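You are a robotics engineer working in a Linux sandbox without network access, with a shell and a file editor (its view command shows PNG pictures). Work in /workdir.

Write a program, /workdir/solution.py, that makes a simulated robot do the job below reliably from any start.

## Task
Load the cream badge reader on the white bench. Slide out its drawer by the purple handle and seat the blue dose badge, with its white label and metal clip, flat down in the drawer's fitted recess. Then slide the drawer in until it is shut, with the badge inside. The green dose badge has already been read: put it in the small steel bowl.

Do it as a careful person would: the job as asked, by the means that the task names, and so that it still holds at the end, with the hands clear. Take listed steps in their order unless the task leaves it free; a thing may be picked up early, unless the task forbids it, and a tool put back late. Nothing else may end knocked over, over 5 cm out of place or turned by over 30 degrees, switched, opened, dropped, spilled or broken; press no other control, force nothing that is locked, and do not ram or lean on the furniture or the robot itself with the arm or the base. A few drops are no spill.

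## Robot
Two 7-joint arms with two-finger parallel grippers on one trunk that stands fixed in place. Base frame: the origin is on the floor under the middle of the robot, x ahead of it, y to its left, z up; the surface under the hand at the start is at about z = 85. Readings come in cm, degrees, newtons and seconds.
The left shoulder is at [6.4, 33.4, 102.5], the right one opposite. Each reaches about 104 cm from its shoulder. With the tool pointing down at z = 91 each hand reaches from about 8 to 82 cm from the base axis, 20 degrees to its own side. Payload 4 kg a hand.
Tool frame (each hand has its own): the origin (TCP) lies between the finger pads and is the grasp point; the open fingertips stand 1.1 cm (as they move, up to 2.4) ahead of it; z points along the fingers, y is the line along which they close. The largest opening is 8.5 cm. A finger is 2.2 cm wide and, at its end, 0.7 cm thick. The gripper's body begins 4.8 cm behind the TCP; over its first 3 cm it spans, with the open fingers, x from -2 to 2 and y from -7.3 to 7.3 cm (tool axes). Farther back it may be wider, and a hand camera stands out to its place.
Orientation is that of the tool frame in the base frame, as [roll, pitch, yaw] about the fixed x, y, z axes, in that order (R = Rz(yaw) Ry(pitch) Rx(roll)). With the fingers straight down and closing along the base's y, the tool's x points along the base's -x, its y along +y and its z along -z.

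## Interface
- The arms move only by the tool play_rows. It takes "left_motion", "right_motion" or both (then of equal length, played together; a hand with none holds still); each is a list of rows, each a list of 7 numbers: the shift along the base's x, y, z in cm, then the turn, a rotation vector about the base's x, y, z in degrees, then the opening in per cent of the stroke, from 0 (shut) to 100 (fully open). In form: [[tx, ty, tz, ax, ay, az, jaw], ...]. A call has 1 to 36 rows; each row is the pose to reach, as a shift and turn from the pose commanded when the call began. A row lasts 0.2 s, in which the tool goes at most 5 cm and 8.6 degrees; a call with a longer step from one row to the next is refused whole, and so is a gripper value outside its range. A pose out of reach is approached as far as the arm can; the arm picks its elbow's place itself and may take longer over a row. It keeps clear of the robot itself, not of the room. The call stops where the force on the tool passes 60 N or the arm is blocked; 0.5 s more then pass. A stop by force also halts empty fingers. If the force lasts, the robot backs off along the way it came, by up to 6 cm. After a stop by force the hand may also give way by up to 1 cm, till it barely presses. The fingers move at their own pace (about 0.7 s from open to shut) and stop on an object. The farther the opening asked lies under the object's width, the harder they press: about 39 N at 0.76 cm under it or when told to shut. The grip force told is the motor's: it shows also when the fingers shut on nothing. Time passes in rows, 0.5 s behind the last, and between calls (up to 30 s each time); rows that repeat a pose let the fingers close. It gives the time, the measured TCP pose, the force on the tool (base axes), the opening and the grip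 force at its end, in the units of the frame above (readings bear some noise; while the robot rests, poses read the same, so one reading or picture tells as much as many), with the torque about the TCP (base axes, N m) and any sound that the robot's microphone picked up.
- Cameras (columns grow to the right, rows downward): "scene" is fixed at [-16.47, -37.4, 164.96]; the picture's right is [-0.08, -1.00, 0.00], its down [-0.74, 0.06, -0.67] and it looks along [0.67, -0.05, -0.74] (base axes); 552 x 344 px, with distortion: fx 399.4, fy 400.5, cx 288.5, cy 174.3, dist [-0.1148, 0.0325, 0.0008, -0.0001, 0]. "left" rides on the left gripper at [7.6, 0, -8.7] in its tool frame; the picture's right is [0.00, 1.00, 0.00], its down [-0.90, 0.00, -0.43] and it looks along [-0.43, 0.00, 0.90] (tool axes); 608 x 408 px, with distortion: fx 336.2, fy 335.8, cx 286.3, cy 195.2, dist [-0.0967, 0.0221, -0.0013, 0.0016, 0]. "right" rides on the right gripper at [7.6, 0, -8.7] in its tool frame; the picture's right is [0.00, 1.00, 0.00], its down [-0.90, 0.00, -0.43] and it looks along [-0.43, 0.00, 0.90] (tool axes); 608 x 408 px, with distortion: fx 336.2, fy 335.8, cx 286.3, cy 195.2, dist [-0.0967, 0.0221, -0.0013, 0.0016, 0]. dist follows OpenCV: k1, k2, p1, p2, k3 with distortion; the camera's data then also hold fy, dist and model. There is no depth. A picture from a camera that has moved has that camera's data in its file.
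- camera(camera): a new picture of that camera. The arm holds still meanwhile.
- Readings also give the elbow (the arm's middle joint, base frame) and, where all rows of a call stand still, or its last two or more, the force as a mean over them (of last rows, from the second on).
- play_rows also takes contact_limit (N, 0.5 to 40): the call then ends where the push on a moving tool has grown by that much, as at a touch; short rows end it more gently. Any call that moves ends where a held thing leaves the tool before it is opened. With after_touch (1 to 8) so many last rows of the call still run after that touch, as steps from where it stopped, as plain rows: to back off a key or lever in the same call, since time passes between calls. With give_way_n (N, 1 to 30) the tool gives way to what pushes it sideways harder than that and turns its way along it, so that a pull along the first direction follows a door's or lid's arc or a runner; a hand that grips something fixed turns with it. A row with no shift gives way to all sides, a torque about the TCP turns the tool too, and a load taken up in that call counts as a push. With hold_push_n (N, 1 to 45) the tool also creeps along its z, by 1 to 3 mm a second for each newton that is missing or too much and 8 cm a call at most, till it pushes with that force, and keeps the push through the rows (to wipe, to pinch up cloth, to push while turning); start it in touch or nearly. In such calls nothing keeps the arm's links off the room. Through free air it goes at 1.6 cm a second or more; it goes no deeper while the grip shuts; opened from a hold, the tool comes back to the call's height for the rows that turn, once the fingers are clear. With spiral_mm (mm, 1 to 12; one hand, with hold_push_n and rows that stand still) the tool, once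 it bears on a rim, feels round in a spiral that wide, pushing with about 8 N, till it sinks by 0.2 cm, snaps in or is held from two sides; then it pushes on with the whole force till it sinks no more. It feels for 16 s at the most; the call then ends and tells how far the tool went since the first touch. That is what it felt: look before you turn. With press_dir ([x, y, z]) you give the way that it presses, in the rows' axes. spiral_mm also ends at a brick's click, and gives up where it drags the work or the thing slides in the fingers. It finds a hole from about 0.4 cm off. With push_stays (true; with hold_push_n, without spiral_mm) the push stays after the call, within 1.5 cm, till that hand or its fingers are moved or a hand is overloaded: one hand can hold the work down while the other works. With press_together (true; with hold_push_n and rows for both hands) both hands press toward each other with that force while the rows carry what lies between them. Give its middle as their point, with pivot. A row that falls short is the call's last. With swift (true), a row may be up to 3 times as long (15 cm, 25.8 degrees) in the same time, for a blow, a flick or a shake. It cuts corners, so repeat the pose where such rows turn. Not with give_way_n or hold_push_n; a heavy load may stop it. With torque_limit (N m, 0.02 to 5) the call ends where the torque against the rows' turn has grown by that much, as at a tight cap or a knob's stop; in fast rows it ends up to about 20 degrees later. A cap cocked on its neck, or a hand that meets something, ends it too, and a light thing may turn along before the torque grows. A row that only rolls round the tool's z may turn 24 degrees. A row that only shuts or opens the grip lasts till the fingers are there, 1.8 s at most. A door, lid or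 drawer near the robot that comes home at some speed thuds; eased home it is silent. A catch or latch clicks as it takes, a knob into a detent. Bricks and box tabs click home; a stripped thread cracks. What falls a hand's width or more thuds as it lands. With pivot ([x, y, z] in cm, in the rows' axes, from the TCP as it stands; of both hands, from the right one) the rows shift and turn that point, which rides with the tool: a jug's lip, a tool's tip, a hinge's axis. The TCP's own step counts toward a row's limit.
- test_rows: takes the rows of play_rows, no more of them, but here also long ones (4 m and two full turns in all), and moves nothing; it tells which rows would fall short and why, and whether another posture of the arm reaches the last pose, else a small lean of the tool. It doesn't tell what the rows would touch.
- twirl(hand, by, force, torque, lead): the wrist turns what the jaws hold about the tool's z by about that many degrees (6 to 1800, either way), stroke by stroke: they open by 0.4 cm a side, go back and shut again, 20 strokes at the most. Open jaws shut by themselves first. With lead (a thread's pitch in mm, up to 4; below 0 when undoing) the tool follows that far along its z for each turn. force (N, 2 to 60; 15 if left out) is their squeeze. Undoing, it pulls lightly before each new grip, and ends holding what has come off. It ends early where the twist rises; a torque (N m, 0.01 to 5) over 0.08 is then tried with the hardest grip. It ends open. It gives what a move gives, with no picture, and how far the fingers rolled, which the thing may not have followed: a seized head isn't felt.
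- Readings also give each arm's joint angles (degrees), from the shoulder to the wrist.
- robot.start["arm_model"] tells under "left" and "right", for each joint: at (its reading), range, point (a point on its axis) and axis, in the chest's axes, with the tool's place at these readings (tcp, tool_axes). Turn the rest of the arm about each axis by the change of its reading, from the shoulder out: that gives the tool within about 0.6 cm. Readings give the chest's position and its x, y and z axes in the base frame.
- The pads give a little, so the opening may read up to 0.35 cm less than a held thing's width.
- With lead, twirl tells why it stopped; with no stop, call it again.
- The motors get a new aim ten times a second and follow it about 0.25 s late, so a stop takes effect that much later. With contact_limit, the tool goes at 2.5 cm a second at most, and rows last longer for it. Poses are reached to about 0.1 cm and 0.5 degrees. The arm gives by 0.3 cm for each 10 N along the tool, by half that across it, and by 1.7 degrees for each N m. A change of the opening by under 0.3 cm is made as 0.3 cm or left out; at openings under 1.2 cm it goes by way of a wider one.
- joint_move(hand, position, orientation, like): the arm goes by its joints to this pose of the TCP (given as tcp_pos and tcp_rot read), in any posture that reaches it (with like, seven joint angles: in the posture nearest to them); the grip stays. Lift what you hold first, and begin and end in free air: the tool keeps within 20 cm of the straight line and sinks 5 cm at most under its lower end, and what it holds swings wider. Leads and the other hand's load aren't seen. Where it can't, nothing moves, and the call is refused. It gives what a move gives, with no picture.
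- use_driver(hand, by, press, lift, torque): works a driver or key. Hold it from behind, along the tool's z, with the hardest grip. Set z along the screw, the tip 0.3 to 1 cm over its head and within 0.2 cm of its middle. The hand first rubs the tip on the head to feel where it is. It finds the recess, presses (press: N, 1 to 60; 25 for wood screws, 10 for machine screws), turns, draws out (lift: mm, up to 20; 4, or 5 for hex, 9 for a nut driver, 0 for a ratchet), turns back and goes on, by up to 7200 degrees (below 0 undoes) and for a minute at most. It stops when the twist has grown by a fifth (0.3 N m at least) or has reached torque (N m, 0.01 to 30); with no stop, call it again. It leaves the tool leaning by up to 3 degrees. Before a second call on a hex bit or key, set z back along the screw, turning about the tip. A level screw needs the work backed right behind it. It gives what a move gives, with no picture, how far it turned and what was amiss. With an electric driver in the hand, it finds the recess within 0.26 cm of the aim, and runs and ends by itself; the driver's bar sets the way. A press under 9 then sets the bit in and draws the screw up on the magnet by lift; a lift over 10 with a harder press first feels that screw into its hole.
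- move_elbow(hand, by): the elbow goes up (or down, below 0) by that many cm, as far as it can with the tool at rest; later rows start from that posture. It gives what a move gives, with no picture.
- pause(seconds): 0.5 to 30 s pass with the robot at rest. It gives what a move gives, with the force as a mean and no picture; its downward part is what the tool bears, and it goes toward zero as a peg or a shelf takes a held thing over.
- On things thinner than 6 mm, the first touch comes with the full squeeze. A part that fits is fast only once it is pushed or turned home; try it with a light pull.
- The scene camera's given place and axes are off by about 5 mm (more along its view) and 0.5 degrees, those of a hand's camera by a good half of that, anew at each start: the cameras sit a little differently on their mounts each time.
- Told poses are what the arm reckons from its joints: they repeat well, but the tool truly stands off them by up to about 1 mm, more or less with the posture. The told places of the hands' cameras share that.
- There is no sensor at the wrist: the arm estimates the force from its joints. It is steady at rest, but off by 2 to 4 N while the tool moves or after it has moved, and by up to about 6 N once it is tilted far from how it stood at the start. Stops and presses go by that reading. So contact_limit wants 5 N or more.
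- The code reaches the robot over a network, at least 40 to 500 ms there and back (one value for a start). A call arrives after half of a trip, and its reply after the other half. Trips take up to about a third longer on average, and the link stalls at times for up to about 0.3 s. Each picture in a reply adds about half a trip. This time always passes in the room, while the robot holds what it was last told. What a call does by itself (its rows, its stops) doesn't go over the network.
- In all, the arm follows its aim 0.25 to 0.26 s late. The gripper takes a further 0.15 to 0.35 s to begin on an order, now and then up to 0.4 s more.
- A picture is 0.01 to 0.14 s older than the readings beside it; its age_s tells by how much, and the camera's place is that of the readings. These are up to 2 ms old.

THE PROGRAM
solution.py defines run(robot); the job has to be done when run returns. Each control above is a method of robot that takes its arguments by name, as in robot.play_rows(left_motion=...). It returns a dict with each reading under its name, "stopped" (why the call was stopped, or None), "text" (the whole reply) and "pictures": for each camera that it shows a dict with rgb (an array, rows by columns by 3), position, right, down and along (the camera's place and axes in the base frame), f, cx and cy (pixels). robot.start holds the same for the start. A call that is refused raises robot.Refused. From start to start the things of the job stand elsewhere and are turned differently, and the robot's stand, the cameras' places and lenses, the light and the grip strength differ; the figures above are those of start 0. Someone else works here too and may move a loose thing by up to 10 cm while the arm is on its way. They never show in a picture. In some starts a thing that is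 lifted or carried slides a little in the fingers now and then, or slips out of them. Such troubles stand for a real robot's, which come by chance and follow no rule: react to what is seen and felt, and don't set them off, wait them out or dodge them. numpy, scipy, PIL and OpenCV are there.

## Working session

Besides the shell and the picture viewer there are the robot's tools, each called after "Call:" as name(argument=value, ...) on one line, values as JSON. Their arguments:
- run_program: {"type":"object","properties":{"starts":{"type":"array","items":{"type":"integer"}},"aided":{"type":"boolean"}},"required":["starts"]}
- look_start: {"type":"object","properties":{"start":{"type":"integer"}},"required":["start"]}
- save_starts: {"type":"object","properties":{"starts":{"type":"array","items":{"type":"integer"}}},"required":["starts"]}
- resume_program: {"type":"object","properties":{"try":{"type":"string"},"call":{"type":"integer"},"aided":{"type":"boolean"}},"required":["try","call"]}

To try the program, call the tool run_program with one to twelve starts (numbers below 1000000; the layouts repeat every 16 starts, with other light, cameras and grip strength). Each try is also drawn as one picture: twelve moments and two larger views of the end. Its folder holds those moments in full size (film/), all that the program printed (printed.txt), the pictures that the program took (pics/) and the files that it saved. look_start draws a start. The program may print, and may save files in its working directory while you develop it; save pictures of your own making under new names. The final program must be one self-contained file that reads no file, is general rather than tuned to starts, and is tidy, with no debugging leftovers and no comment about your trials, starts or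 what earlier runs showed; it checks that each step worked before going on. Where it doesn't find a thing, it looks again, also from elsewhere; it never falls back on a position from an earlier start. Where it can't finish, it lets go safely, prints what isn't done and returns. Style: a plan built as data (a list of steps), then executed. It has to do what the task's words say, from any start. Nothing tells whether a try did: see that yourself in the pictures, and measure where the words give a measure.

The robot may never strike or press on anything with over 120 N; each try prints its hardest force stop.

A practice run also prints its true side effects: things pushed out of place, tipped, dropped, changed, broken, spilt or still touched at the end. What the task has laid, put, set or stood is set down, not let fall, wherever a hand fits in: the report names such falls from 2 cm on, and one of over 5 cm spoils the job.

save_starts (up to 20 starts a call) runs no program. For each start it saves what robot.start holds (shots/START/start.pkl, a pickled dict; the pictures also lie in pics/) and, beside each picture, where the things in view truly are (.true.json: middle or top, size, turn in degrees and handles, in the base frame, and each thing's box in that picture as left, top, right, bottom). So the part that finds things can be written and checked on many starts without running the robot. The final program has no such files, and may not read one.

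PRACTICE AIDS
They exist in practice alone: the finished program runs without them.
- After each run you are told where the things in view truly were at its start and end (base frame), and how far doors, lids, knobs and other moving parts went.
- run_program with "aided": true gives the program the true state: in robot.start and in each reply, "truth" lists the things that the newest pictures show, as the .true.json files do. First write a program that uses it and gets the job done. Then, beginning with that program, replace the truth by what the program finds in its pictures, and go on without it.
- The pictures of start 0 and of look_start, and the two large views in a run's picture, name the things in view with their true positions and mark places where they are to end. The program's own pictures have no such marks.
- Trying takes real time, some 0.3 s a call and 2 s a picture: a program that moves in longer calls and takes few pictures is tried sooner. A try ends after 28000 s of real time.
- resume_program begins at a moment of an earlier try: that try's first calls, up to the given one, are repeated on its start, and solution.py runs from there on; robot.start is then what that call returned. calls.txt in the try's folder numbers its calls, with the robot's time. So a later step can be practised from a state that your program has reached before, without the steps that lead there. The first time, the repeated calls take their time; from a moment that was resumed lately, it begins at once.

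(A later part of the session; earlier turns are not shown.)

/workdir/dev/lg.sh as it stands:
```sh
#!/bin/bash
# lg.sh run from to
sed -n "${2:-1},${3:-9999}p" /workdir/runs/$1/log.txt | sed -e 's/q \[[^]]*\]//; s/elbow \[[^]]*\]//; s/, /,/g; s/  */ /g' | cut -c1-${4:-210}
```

Call:
run_program(starts=[4,8,9,10,11,12,13,14,15], aided=true)

```text
start 4: the program ran to its end; ended at 181 s after 90 calls; force stops 0; side effects: none; picture: runs/008_start4/film.png
truly, at the start (base frame, cm): badge reader drawer middle [92.0, -36.0, 88.0], slid to 0.0 (shut 0.0, open 10.0); blue dose badge middle [64.2, -19.0, 85.4], turned -8.0 degrees; badge reader bay top [94.6, -36.1, 87.5], turned -93.0 degrees; green dose badge middle [58.8, -10.0, 85.4], turned 132.0 degrees; steel gallipot middle [58.9, 20.9, 87.2], turned -39.0 degrees
truly, at the end (base frame, cm): badge reader drawer middle [92.0, -36.0, 88.0], slid to 0.0 (shut 0.0, open 10.0); green dose badge middle [58.6, 20.7, 88.1], turned 142.0 degrees; steel gallipot middle [59.0, 21.3, 87.2], turned -38.0 degrees
truly, parts that move: badge reader drawer slides from 0 (shut) to 100 (open) mm: 0 at the start, 0 to 98.2 on the way, 0 at the end; badge clear key slides from 0 (shut) to 3 (open) mm: -0 at the start, -0 to -0 on the way, -0 at the end; badge read key slides from 0 (shut) to 3 (open) mm: -0 at the start, -0 to -0 on the way, -0 at the end; badge drawer slides from 0 (shut) to 540 (open) mm: 0 at the start, 0 to 0 on the way, 0 at the end; gauge zero key slides from 0 (shut) to 3 (open) mm: -0 at the start, -0 to -0 on the way, -0 at the end; gauge power key slides from 0 (shut) to 3 (open) mm: -0 at the start, -0 to -0 on the way, -0 at the end
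All done.

start 8: the program ran to its end; ended at 549 s after 271 calls; force stops 0; side effects: none; picture: runs/008_start8/film.png
truly, at the start (base frame, cm): badge reader drawer middle [92.3, -25.0, 88.0], slid to 0.0 (shut 0.0, open 10.0); blue dose badge middle [66.1, -22.2, 85.4], turned -84.0 degrees; green dose badge middle [52.0, -13.2, 85.4], turned -119.0 degrees; steel gallipot middle [55.0, 20.0, 87.2], turned 50.0 degrees; gauge zero key middle [72.2, 26.2, 87.4], slid to -0.0 (shut 0.0, open 0.3); gauge power key middle [72.0, 28.5, 87.4], slid to -0.0 (shut 0.0, open 0.3); third plate cassette middle [84.4, 10.5, 88.7], turned -82.0 degrees; second plate cassette middle [84.4, 10.5, 87.2], turned -84.0 degrees; first plate cassette middle [84.4, 10.5, 85.7], turned -86.0 degrees; right top view marker middle [73.7, -47.5, 85.3], turned -76.0 degrees; force gauge middle [77.6, 31.1, 87.0], turned -86.0 degrees
truly, at the end (base frame, cm): badge reader drawer middle [84.8, -25.6, 88.0], slid to 7.58 (shut 0.0, open 10.0); blue dose badge middle [74.4, -25.0, 85.4], turned -82.0 degrees; badge reader bay top [87.4, -25.3, 87.5], turned -86.0 degrees; green dose badge middle [54.7, 20.1, 87.8], turned -100.0 degrees; steel gallipot middle [55.0, 20.0, 87.2], turned 50.0 degrees; thin aluminium filter middle [51.7, 70.2, 85.3], turned 4.0 degrees
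truly, parts that move: badge reader drawer slides from 0 (shut) to 100 (open) mm: 0 at the start, 0 to 98 on the way, 75.8 at the end; gauge zero key slides from 0 (shut) to 3 (open) mm: -0 at the start, -0 to -0 on the way, -0 at the end; gauge power key slides from 0 (shut) to 3 (open) mm: -0 at the start, -0 to -0 on the way, -0 at the end; badge clear key slides from 0 (shut) to 3 (open) mm: -0 at the start, -0 to -0 on the way, -0 at the end; badge read key slides from 0 (shut) to 3 (open) mm: -0 at the start, -0 to -0 on the way, -0 at the end
seat the blue badge: the badge met something before it was down
seat the blue badge: the badge met something before it was down
seat the blue badge: the fingers missed the blue badge
seat the blue badge: the badge met something before it was down
seat the blue badge: the fingers missed the blue badge
seat the blue badge: the drawer is no longer out
seat the blue badge: the badge met something before it was down
seat the blue badge: the drawer is no longer out
Not done: seat the blue badge; slide the drawer in

start 9: the program ran to its end; ended at 829 s after 449 calls; force stops 0; side effects: none; picture: runs/008_start9/film.png
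truly, at the start (base frame, cm): badge reader drawer middle [91.7, -25.9, 88.0], slid to 0.0 (shut 0.0, open 10.0); blue dose badge middle [62.1, -21.5, 85.4], turned 151.0 degrees; green dose badge middle [47.3, -15.4, 85.4], turned -66.0 degrees; steel gallipot middle [47.8, 19.1, 87.2], turned 17.0 degrees
truly, at the end (base frame, cm): badge reader drawer middle [91.7, -25.9, 88.0], slid to 0.0 (shut 0.0, open 10.0); blue dose badge middle [94.5, -25.6, 87.9], turned 95.0 degrees; green dose badge middle [47.1, -15.0, 85.4], turned -45.0 degrees; steel gallipot middle [47.8, 19.1, 87.2], turned 17.0 degrees
truly, parts that move: badge reader drawer slides from 0 (shut) to 100 (open) mm: 0 at the start, 0 to 97.3 on the way, 0 at the end; gauge power key slides from 0 (shut) to 3 (open) mm: -0 at the start, -0 to -0 on the way, -0 at the end; gauge zero key slides from 0 (shut) to 3 (open) mm: -0 at the start, -0 to -0 on the way, -0 at the end; badge read key slides from 0 (shut) to 3 (open) mm: -0 at the start, -0 to -0 on the way, -0 at the end; badge clear key slides from 0 (shut) to 3 (open) mm: -0 at the start, -0 to -0 on the way, -0 at the end; badge drawer slides from 0 (shut) to 540 (open) mm: 0 at the start, 0 to 0 on the way, 0 at the end
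seat the blue badge: the fingers missed the blue badge
seat the blue badge: the badge met something before it was down
put the green badge in the bowl: the fingers missed the green badge
put the green badge in the bowl: the green badge still lies awkwardly
put the green badge in the bowl: the fingers missed the green badge
put the green badge in the bowl: the green badge still lies awkwardly
put the green badge in the bowl: the fingers missed the green badge
put the green badge in the bowl: the fingers missed the green badge
put the green badge in the bowl: the fingers missed the green badge
put the green badge in the bowl: the fingers missed the green badge
Not done: put the green badge in the bowl

start 10: the program ran to its end; ended at 203 s after 87 calls; force stops 0; side effects: none; picture: runs/008_start10/film.png
truly, at the start (base frame, cm): badge reader drawer middle [92.3, -28.8, 88.0], slid to 0.0 (shut 0.0, open 10.0); blue dose badge middle [64.4, -20.0, 85.4], turned 145.0 degrees; green dose badge middle [49.5, -11.1, 85.4], turned -64.0 degrees; steel gallipot middle [57.8, 5.2, 87.2], turned -94.0 degrees; gauge zero key middle [70.3, 21.6, 87.4], slid to -0.0 (shut 0.0, open 0.3); gauge power key middle [70.0, 23.9, 87.4], slid to -0.0 (shut 0.0, open 0.3)
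truly, at the end (base frame, cm): badge reader drawer middle [92.3, -28.8, 88.0], slid to 0.0 (shut 0.0, open 10.0); blue dose badge middle [95.0, -28.6, 87.9], turned 96.0 degrees; green dose badge middle [57.7, 5.6, 87.8], turned -147.0 degrees; steel gallipot middle [57.8, 5.3, 87.2], turned -94.0 degrees; thin aluminium filter middle [48.2, 64.7, 85.3], turned 7.0 degrees
truly, parts that move: badge reader drawer slides from 0 (shut) to 100 (open) mm: 0 at the start, 0 to 97.6 on the way, 0 at the end; gauge zero key slides from 0 (shut) to 3 (open) mm: -0 at the start, -0 to -0 on the way, -0 at the end; gauge power key slides from 0 (shut) to 3 (open) mm: -0 at the start, -0 to -0 on the way, -0 at the end; badge clear key slides from 0 (shut) to 3 (open) mm: -0 at the start, -0 to -0 on the way, -0 at the end; badge read key slides from 0 (shut) to 3 (open) mm: -0 at the start, -0 to -0 on the way, -0 at the end; badge drawer slides from 0 (shut) to 540 (open) mm: 0 at the start, 0 to 0 on the way, 0 at the end
All done.

start 11: the program ran to its end; ended at 174 s after 90 calls; force stops 0; side effects: none; picture: runs/008_start11/film.png
truly, at the start (base frame, cm): badge reader drawer middle [92.8, -27.3, 88.0], slid to 0.0 (shut 0.0, open 10.0); blue dose badge middle [60.9, -15.2, 85.4], turned 5.0 degrees; green dose badge middle [54.4, -5.4, 85.4], turned 101.0 degrees; steel gallipot middle [58.0, 20.8, 87.2], turned -16.0 degrees; right top view marker middle [71.0, -49.2, 85.3], turned -78.0 degrees; gauge zero key middle [74.6, 24.6, 87.4], slid to -0.0 (shut 0.0, open 0.3); gauge power key middle [74.5, 26.9, 87.4], slid to -0.0 (shut 0.0, open 0.3); left top view marker middle [71.2, -55.2, 85.3], turned -103.0 degrees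; rechargeable cell middle [79.0, -49.9, 87.5], turned 2.0 degrees
truly, at the end (base frame, cm): badge reader drawer middle [92.8, -27.3, 88.0], slid to 0.0 (shut 0.0, open 10.0); green dose badge middle [57.4, 20.8, 88.2], turned 109.0 degrees; steel gallipot middle [58.2, 21.0, 87.2], turned -18.0 degrees; purple lap shield middle [16.9, -81.0, 126.6], its own corners [[32.7, -79.6, 109.9], [2.1, -80.0, 109.1], [1.9, -81.9, 110.1], [31.0, -81.4, 109.3]], 6% lying open
truly, parts that move: badge reader drawer slides from 0 (shut) to 100 (open) mm: 0 at the start, 0 to 97.8 on the way, 0 at the end; gauge zero key slides from 0 (shut) to 3 (open) mm: -0 at the start, -0 to -0 on the way, -0 at the end; gauge power key slides from 0 (shut) to 3 (open) mm: -0 at the start, -0 to -0 on the way, -0 at the end; badge read key slides from 0 (shut) to 3 (open) mm: -0 at the start, -0 to -0 on the way, -0 at the end; badge clear key slides from 0 (shut) to 3 (open) mm: -0 at the start, -0 to -0 on the way, -0 at the end
All done.

start 12: the program ran to its end; ended at 185 s after 87 calls; force stops 0; side effects: none; picture: runs/008_start12/film.png
truly, at the start (base frame, cm): badge reader drawer middle [88.6, -32.0, 88.0], slid to 0.0 (shut 0.0, open 10.0); blue dose badge middle [58.1, -28.9, 85.4], turned 90.0 degrees; badge reader bay top [91.2, -31.8, 87.5], turned -85.0 degrees; green dose badge middle [45.5, -20.1, 85.4], turned -6.0 degrees; steel gallipot middle [59.4, 3.5, 87.2], turned -112.0 degrees; gauge zero key middle [68.1, 19.0, 87.4], slid to -0.0 (shut 0.0, open 0.3); third plate cassette middle [80.5, 3.4, 88.7], turned -81.0 degrees; gauge power key middle [68.0, 21.3, 87.4], slid to -0.0 (shut 0.0, open 0.3); second plate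 cassette middle [80.5, 3.4, 87.2], turned -83.0 degrees; first plate cassette middle [80.5, 3.4, 85.7], turned -85.0 degrees; force gauge middle [73.5, 23.9, 87.0], turned -85.0 degrees; right top view marker middle [67.4, -54.9, 85.3], turned -75.0 degrees
truly, at the end (base frame, cm): badge reader drawer middle [88.6, -32.0, 88.0], slid to 0.0 (shut 0.0, open 10.0); blue dose badge middle [91.2, -31.8, 87.9], turned 94.0 degrees; green dose badge middle [59.5, 3.7, 88.2], turned 4.0 degrees; steel gallipot middle [59.5, 2.8, 87.2], turned -113.0 degrees; thin aluminium filter middle [47.4, 62.9, 85.3], turned 5.0 degrees
truly, parts that move: badge reader drawer slides from 0 (shut) to 100 (open) mm: 0 at the start, 0 to 98 on the way, 0 at the end; gauge zero key slides from 0 (shut) to 3 (open) mm: -0 at the start, -0 to -0 on the way, -0 at the end; gauge power key slides from 0 (shut) to 3 (open) mm: -0 at the start, -0 to -0 on the way, -0 at the end; badge clear key slides from 0 (shut) to 3 (open) mm: -0 at the start, -0 to -0 on the way, -0 at the end; badge read key slides from 0 (shut) to 3 (open) mm: -0 at the start, -0 to -0 on the way, -0 at the end
All done.

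start 13: the program ran to its end; ended at 202 s after 101 calls; force stops 0; side effects: none; picture: runs/008_start13/film.png
truly, at the start (base frame, cm): badge reader drawer middle [39.8, -87.4, 88.0], slid to 0.0 (shut 0.0, open 10.0); blue dose badge middle [23.5, -66.7, 85.4], turned -123.0 degrees; green dose badge middle [31.3, -51.5, 85.4], turned -39.0 degrees; steel gallipot middle [44.8, -34.2, 87.2], turned 21.0 degrees; thin aluminium filter middle [82.3, 6.9, 85.3], turned -43.0 degrees; gauge power key middle [65.4, -36.2, 87.4], slid to -0.0 (shut 0.0, open 0.3); third plate cassette middle [60.6, -57.6, 88.7], turned -129.0 degrees; gauge zero key middle [63.8, -37.9, 87.4], slid to -0.0 (shut 0.0, open 0.3); second plate cassette middle [60.6, -57.6, 87.2], turned -131.0 degrees
truly, at the end (base frame, cm): badge reader drawer middle [39.8, -87.4, 88.0], slid to 0.0 (shut 0.0, open 10.0); green dose badge middle [44.9, -33.8, 88.2], turned -3.0 degrees; steel gallipot middle [44.9, -34.7, 87.2], turned 21.0 degrees; third plate cassette middle [60.6, -57.6, 88.7], turned -129.0 degrees; gauge zero key middle [63.8, -37.9, 87.4], slid to -0.0 (shut 0.0, open 0.3); second plate cassette middle [60.6, -57.6, 87.2], turned -131.0 degrees; gauge power key middle [65.4, -36.2, 87.4], slid to -0.0 (shut 0.0, open 0.3); first plate cassette middle [60.6, -57.6, 85.7], turned -133.0 degrees
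truly, parts that move: badge reader drawer slides from 0 (shut) to 100 (open) mm: 0 at the start, 0 to 98.3 on the way, 0 at the end; gauge power key slides from 0 (shut) to 3 (open) mm: -0 at the start, -0 to -0 on the way, -0 at the end; gauge zero key slides from 0 (shut) to 3 (open) mm: -0 at the start, -0 to -0 on the way, -0 at the end; badge read key slides from 0 (shut) to 3 (open) mm: -0 at the start, -0 to -0 on the way, -0 at the end; badge clear key slides from 0 (shut) to 3 (open) mm: -0 at the start, -0 to -0 on the way, -0 at the end
put the green badge in the bowl: stopped in row 6 (right hand): the held thing left the tool; the commanded pose is now the measured one
All done.

start 14: the program ran to its end; ended at 209 s after 104 calls; force stops 0; side effects: none; picture: runs/008_start14/film.png
truly, at the start (base frame, cm): badge reader drawer middle [87.9, -43.9, 88.0], slid to 0.0 (shut 0.0, open 10.0); blue dose badge middle [60.5, -39.4, 85.4], turned -130.0 degrees; green dose badge middle [49.5, -23.5, 85.4], turned 17.0 degrees; steel gallipot middle [52.5, 11.6, 87.2], turned 41.0 degrees; gauge zero key middle [76.0, 9.8, 87.4], slid to -0.0 (shut 0.0, open 0.3); gauge power key middle [76.2, 12.1, 87.4], slid to -0.0 (shut 0.0, open 0.3)
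truly, at the end (base frame, cm): badge reader drawer middle [87.9, -43.9, 88.0], slid to 0.0 (shut 0.0, open 10.0); blue dose badge middle [90.4, -44.1, 87.9], turned -95.0 degrees; green dose badge middle [52.5, 12.1, 88.2], turned 11.0 degrees; steel gallipot middle [52.7, 11.2, 87.2], turned 43.0 degrees; thin aluminium filter middle [62.8, 56.4, 85.3], turned -5.0 degrees
truly, parts that move: badge reader drawer slides from 0 (shut) to 100 (open) mm: 0 at the start, 0 to 97.9 on the way, 0 at the end; gauge zero key slides from 0 (shut) to 3 (open) mm: -0 at the start, -0 to -0 on the way, -0 at the end; gauge power key slides from 0 (shut) to 3 (open) mm: -0 at the start, -0 to -0 on the way, -0 at the end; badge clear key slides from 0 (shut) to 3 (open) mm: -0 at the start, -0 to -0 on the way, -0 at the end; badge read key slides from 0 (shut) to 3 (open) mm: -0 at the start, -0 to -0 on the way, -0 at the end
put the green badge in the bowl: the fingers missed the green badge
All done.

start 15: the program ran to its end; ended at 184 s after 87 calls; force stops 0; side effects: none; picture: runs/008_start15/film.png
truly, at the start (base frame, cm): badge reader drawer middle [88.8, -34.1, 88.0], slid to 0.0 (shut 0.0, open 10.0); blue dose badge middle [60.8, -22.8, 85.4], turned -82.0 degrees; badge reader bay top [91.4, -34.1, 87.5], turned -92.0 degrees; green dose badge middle [50.8, -18.7, 85.4], turned 38.0 degrees; steel gallipot middle [54.0, -4.0, 87.2], turned -60.0 degrees; right top view marker middle [72.3, -47.8, 85.3], turned -82.0 degrees; gauge zero key middle [74.1, 19.0, 87.4], slid to -0.0 (shut 0.0, open 0.3); gauge power key middle [74.2, 21.3, 87.4], slid to -0.0 (shut 0.0, open 0.3); left top view marker middle [72.1, -53.8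, 85.3], turned -107.0 degrees
truly, at the end (base frame, cm): badge reader drawer middle [88.8, -34.1, 88.0], slid to 0.0 (shut 0.0, open 10.0); blue dose badge middle [91.3, -34.2, 87.9], turned -92.0 degrees; green dose badge middle [53.7, -3.6, 88.1], turned 29.0 degrees; steel gallipot middle [54.0, -4.2, 87.2], turned -61.0 degrees
truly, parts that move: badge reader drawer slides from 0 (shut) to 100 (open) mm: 0 at the start, 0 to 98.2 on the way, 0 at the end; gauge zero key slides from 0 (shut) to 3 (open) mm: -0 at the start, -0 to -0 on the way, -0 at the end; gauge power key slides from 0 (shut) to 3 (open) mm: -0 at the start, -0 to -0 on the way, -0 at the end; badge read key slides from 0 (shut) to 3 (open) mm: -0 at the start, -0 to -0 on the way, -0 at the end; badge clear key slides from 0 (shut) to 3 (open) mm: -0 at the start, -0 to -0 on the way, -0 at the end
All done.
```

```bash
cd /workdir; dev/lg.sh 008_start8 | sed -e 's/_run_module_as_main\///; s/carry_out\///; s/attempt\///' | grep -v mount_err | sed -n '27,47p' | cut -c1-190; echo; dev/lg.sh 008_start9 | grep -B6 -m3 '!!! put' | cut -c1-190 | head -24
```

```text
 badge_in -> Pose([ 65.51 -21.86 85.45],[0. 0. 6.1])
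 search -> Pose([ 65.51 -21.86 85.45],[0. 0. 6.1])
26 r take/pick_up t 63.6 [65.07,-21.87,100.95] [-180.0,-29.8,6.1] F [-0.5,-1.4,2.3] w 8.51 0.1 
27 r take/pick_up t 65.9 [65.02,-21.89,92.66] [179.9,-30.2,6.1] F [-0.3,-0.9,2.5] w 8.51 0.0 
28 camera right take/pick_up ('drawer',9.8) ('blue ',[66.1,-22.2,85.4],-84.0,0) ('green',[52.0,-13.2,85.4],-119.0,0) ('steel',[55.0,20.0,87.2],50.0,0)
 badge_in -> Pose([ 65.4 -22. 85.45],[0. 0. 6.3])
29 r take/pick_up t 68.8 [64.84,-22.13,90.17] [179.9,-29.8,6.5] F [-1.3,0.1,2.9] w 4.93 0.1 
30 r pick_up/creep t 71.8 [64.91,-21.97,87.72] [179.9,-30.2,6.6] F [-1.0,-1.0,2.4] w 4.93 0.0 
31 r pick_up/grip t 74.2 [64.9,-21.97,87.73] [179.9,-30.2,6.6] F [-1.1,-1.0,2.5] w 3.58 20.9 
32 r take/pick_up t 76.3 [64.87,-22.03,94.77] [179.9,-30.2,6.6] F [-1.2,-0.8,2.2] w 3.58 19.8 
33 r seat_blue t 78.5 [70.24,-26.42,94.6] [-179.7,-30.2,4.0] F [-1.7,-0.5,1.2] w 3.58 20.2 
34 camera right seat_blue/in_hand ('drawer',9.8) ('blue ',[71.4,-26.3,92.3],-86.0,0) ('green',[52.0,-13.2,85.4],-119.0,0) ('steel',[55.0,20.0,87.2],50.0,0)
 in_hand -> Pose([-0.35 -0.28 1.82],[-1.79e+02 -3.21e+01 -1.00e-01])
 measure_drawer -> True Pose([ 77.94 -25.8 88.6 ],[0. 0. 4.4])
 is_out -> True
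36 r seat_blue t 82.8 [84.08,-25.61,94.23] [178.8,-31.8,5.3] F [-2.5,-1.4,1.8] w 3.58 20.5 
37 r seat_blue t 84.6 [84.07,-25.52,91.73] [178.8,-32.2,4.9] F [-1.5,-1.3,2.6] w 3.58 20.2 
38 camera right seat_blue/in_hand ('drawer',9.8) ('blue ',[85.3,-25.4,89.4],-86.0,2) ('green',[52.0,-13.2,85.4],-119.0,0) ('steel',[55.0,20.0,87.2],50.0,0)
 in_hand -> Pose([-0.32 -0.27 1.79],[-179.2 -31.2 -0.5])
40 r seat_blue t 87.8 [84.16,-25.59,91.08] [179.5,-31.3,4.1] F [-0.8,-1.9,2.2] w 3.58 20.4 
41 r set_down/creep t 91.2 [84.19,-25.6,90.25] [179.5,-31.3,4.1] F [-0.4,-2.2,3.5] w 3.58 19.8 TOUCH 

156 camera right take/pick_up ('drawer',0.0) ('blue ',[94.5,-25.6,87.9],95.0,0) ('green',[47.1,-15.1,85.4],-45.0,0) ('steel',[47.8,19.1,87.2],17.0,0)
 mount_error -> [Pose([-0.19 -0.12 -0.16],[-0.1 -0.3 -0.9]),0.71875]
 badge_in -> Pose([ 46.43 -15.25 86.23],[ 0.9 1.7 46.1])
157 r take/pick_up t 294.6 [44.91,-16.85,90.97] [-179.1,-33.2,45.7] F [-1.6,1.2,2.0] w 4.93 0.0 
158 r pick_up/creep t 297.3 [44.98,-16.83,88.45] [-179.1,-33.2,45.7] F [-1.4,3.1,2.3] w 4.93 0.1 
159 r pick_up/grip t 298.9 [44.99,-16.87,88.49] [-178.8,-33.7,45.5] F [-1.4,4.0,2.1] w 2.9 0.1 
!!! put the green badge in the bowl: the fingers missed the green badge
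--
211 r take/move_to_clear_spot t 395.3 [46.73,-15.56,94.37] [-179.9,-0.2,45.3] F [-0.8,0.7,0.8] w 3.6 26.9 
212 r take/move_to_clear_spot t 397.1 [46.71,-15.53,88.9] [-179.8,-0.1,44.7] F [1.3,2.2,2.0] w 3.6 26.6 
213 r set_down/creep t 399.8 [46.74,-15.45,88.01] [180.0,0.0,44.8] F [1.5,1.6,2.9] w 3.6 26.5 TOUCH 
214 r release/grip t 401.5 [46.71,-15.56,87.99] [180.0,0.0,44.8] F [1.9,2.1,2.5] w 4.09 0.0 
215 r release/creep t 404.1 [46.69,-15.53,93.04] [180.0,0.0,44.8] F [-0.3,0.5,-0.1] w 4.13 0.0 
216 r release/grip t 405.9 [46.69,-15.53,93.01] [180.0,0.0,44.8] F [-0.3,0.4,0.0] w 8.5 0.2 
!!! put the green badge in the bowl: the green badge still lies awkwardly
--
242 camera right move_to_clear_spot/pick_up ('drawer',0.0) ('blue ',[94.5,-25.6,87.9],95.0,0) ('green',[47.1,-15.2,85.4],-45.0,0) ('steel',[47.8,19.1,87.2],17.0,0)
 mount_error -> [Pose([-0.07 -0.22 0.01],[-0.2 -0.4 0.1]),0.59375]
 badge_in -> Pose([ 46.66 -15.03 86.23],[ 0.9 -0.4 46. ])
243 r move_to_clear_spot/pick_up t 452.3 [46.71,-15.01,90.72] [-178.8,0.3,46.4] F [-1.3,0.9,1.7] w 4.93 0.1 
244 r pick_up/creep t 455.0 [46.71,-15.05,88.26] [-179.0,0.2,46.1] F [-0.6,0.3,-0.6] w 4.93 0.1 
245 r pick_up/grip t 456.6 [46.72,-15.04,88.27] [-179.0,0.2,46.1] F [-0.5,0.3,-0.6] w 2.9 0.0 
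!!! put the green badge in the bowl: the fingers missed the green badge
```

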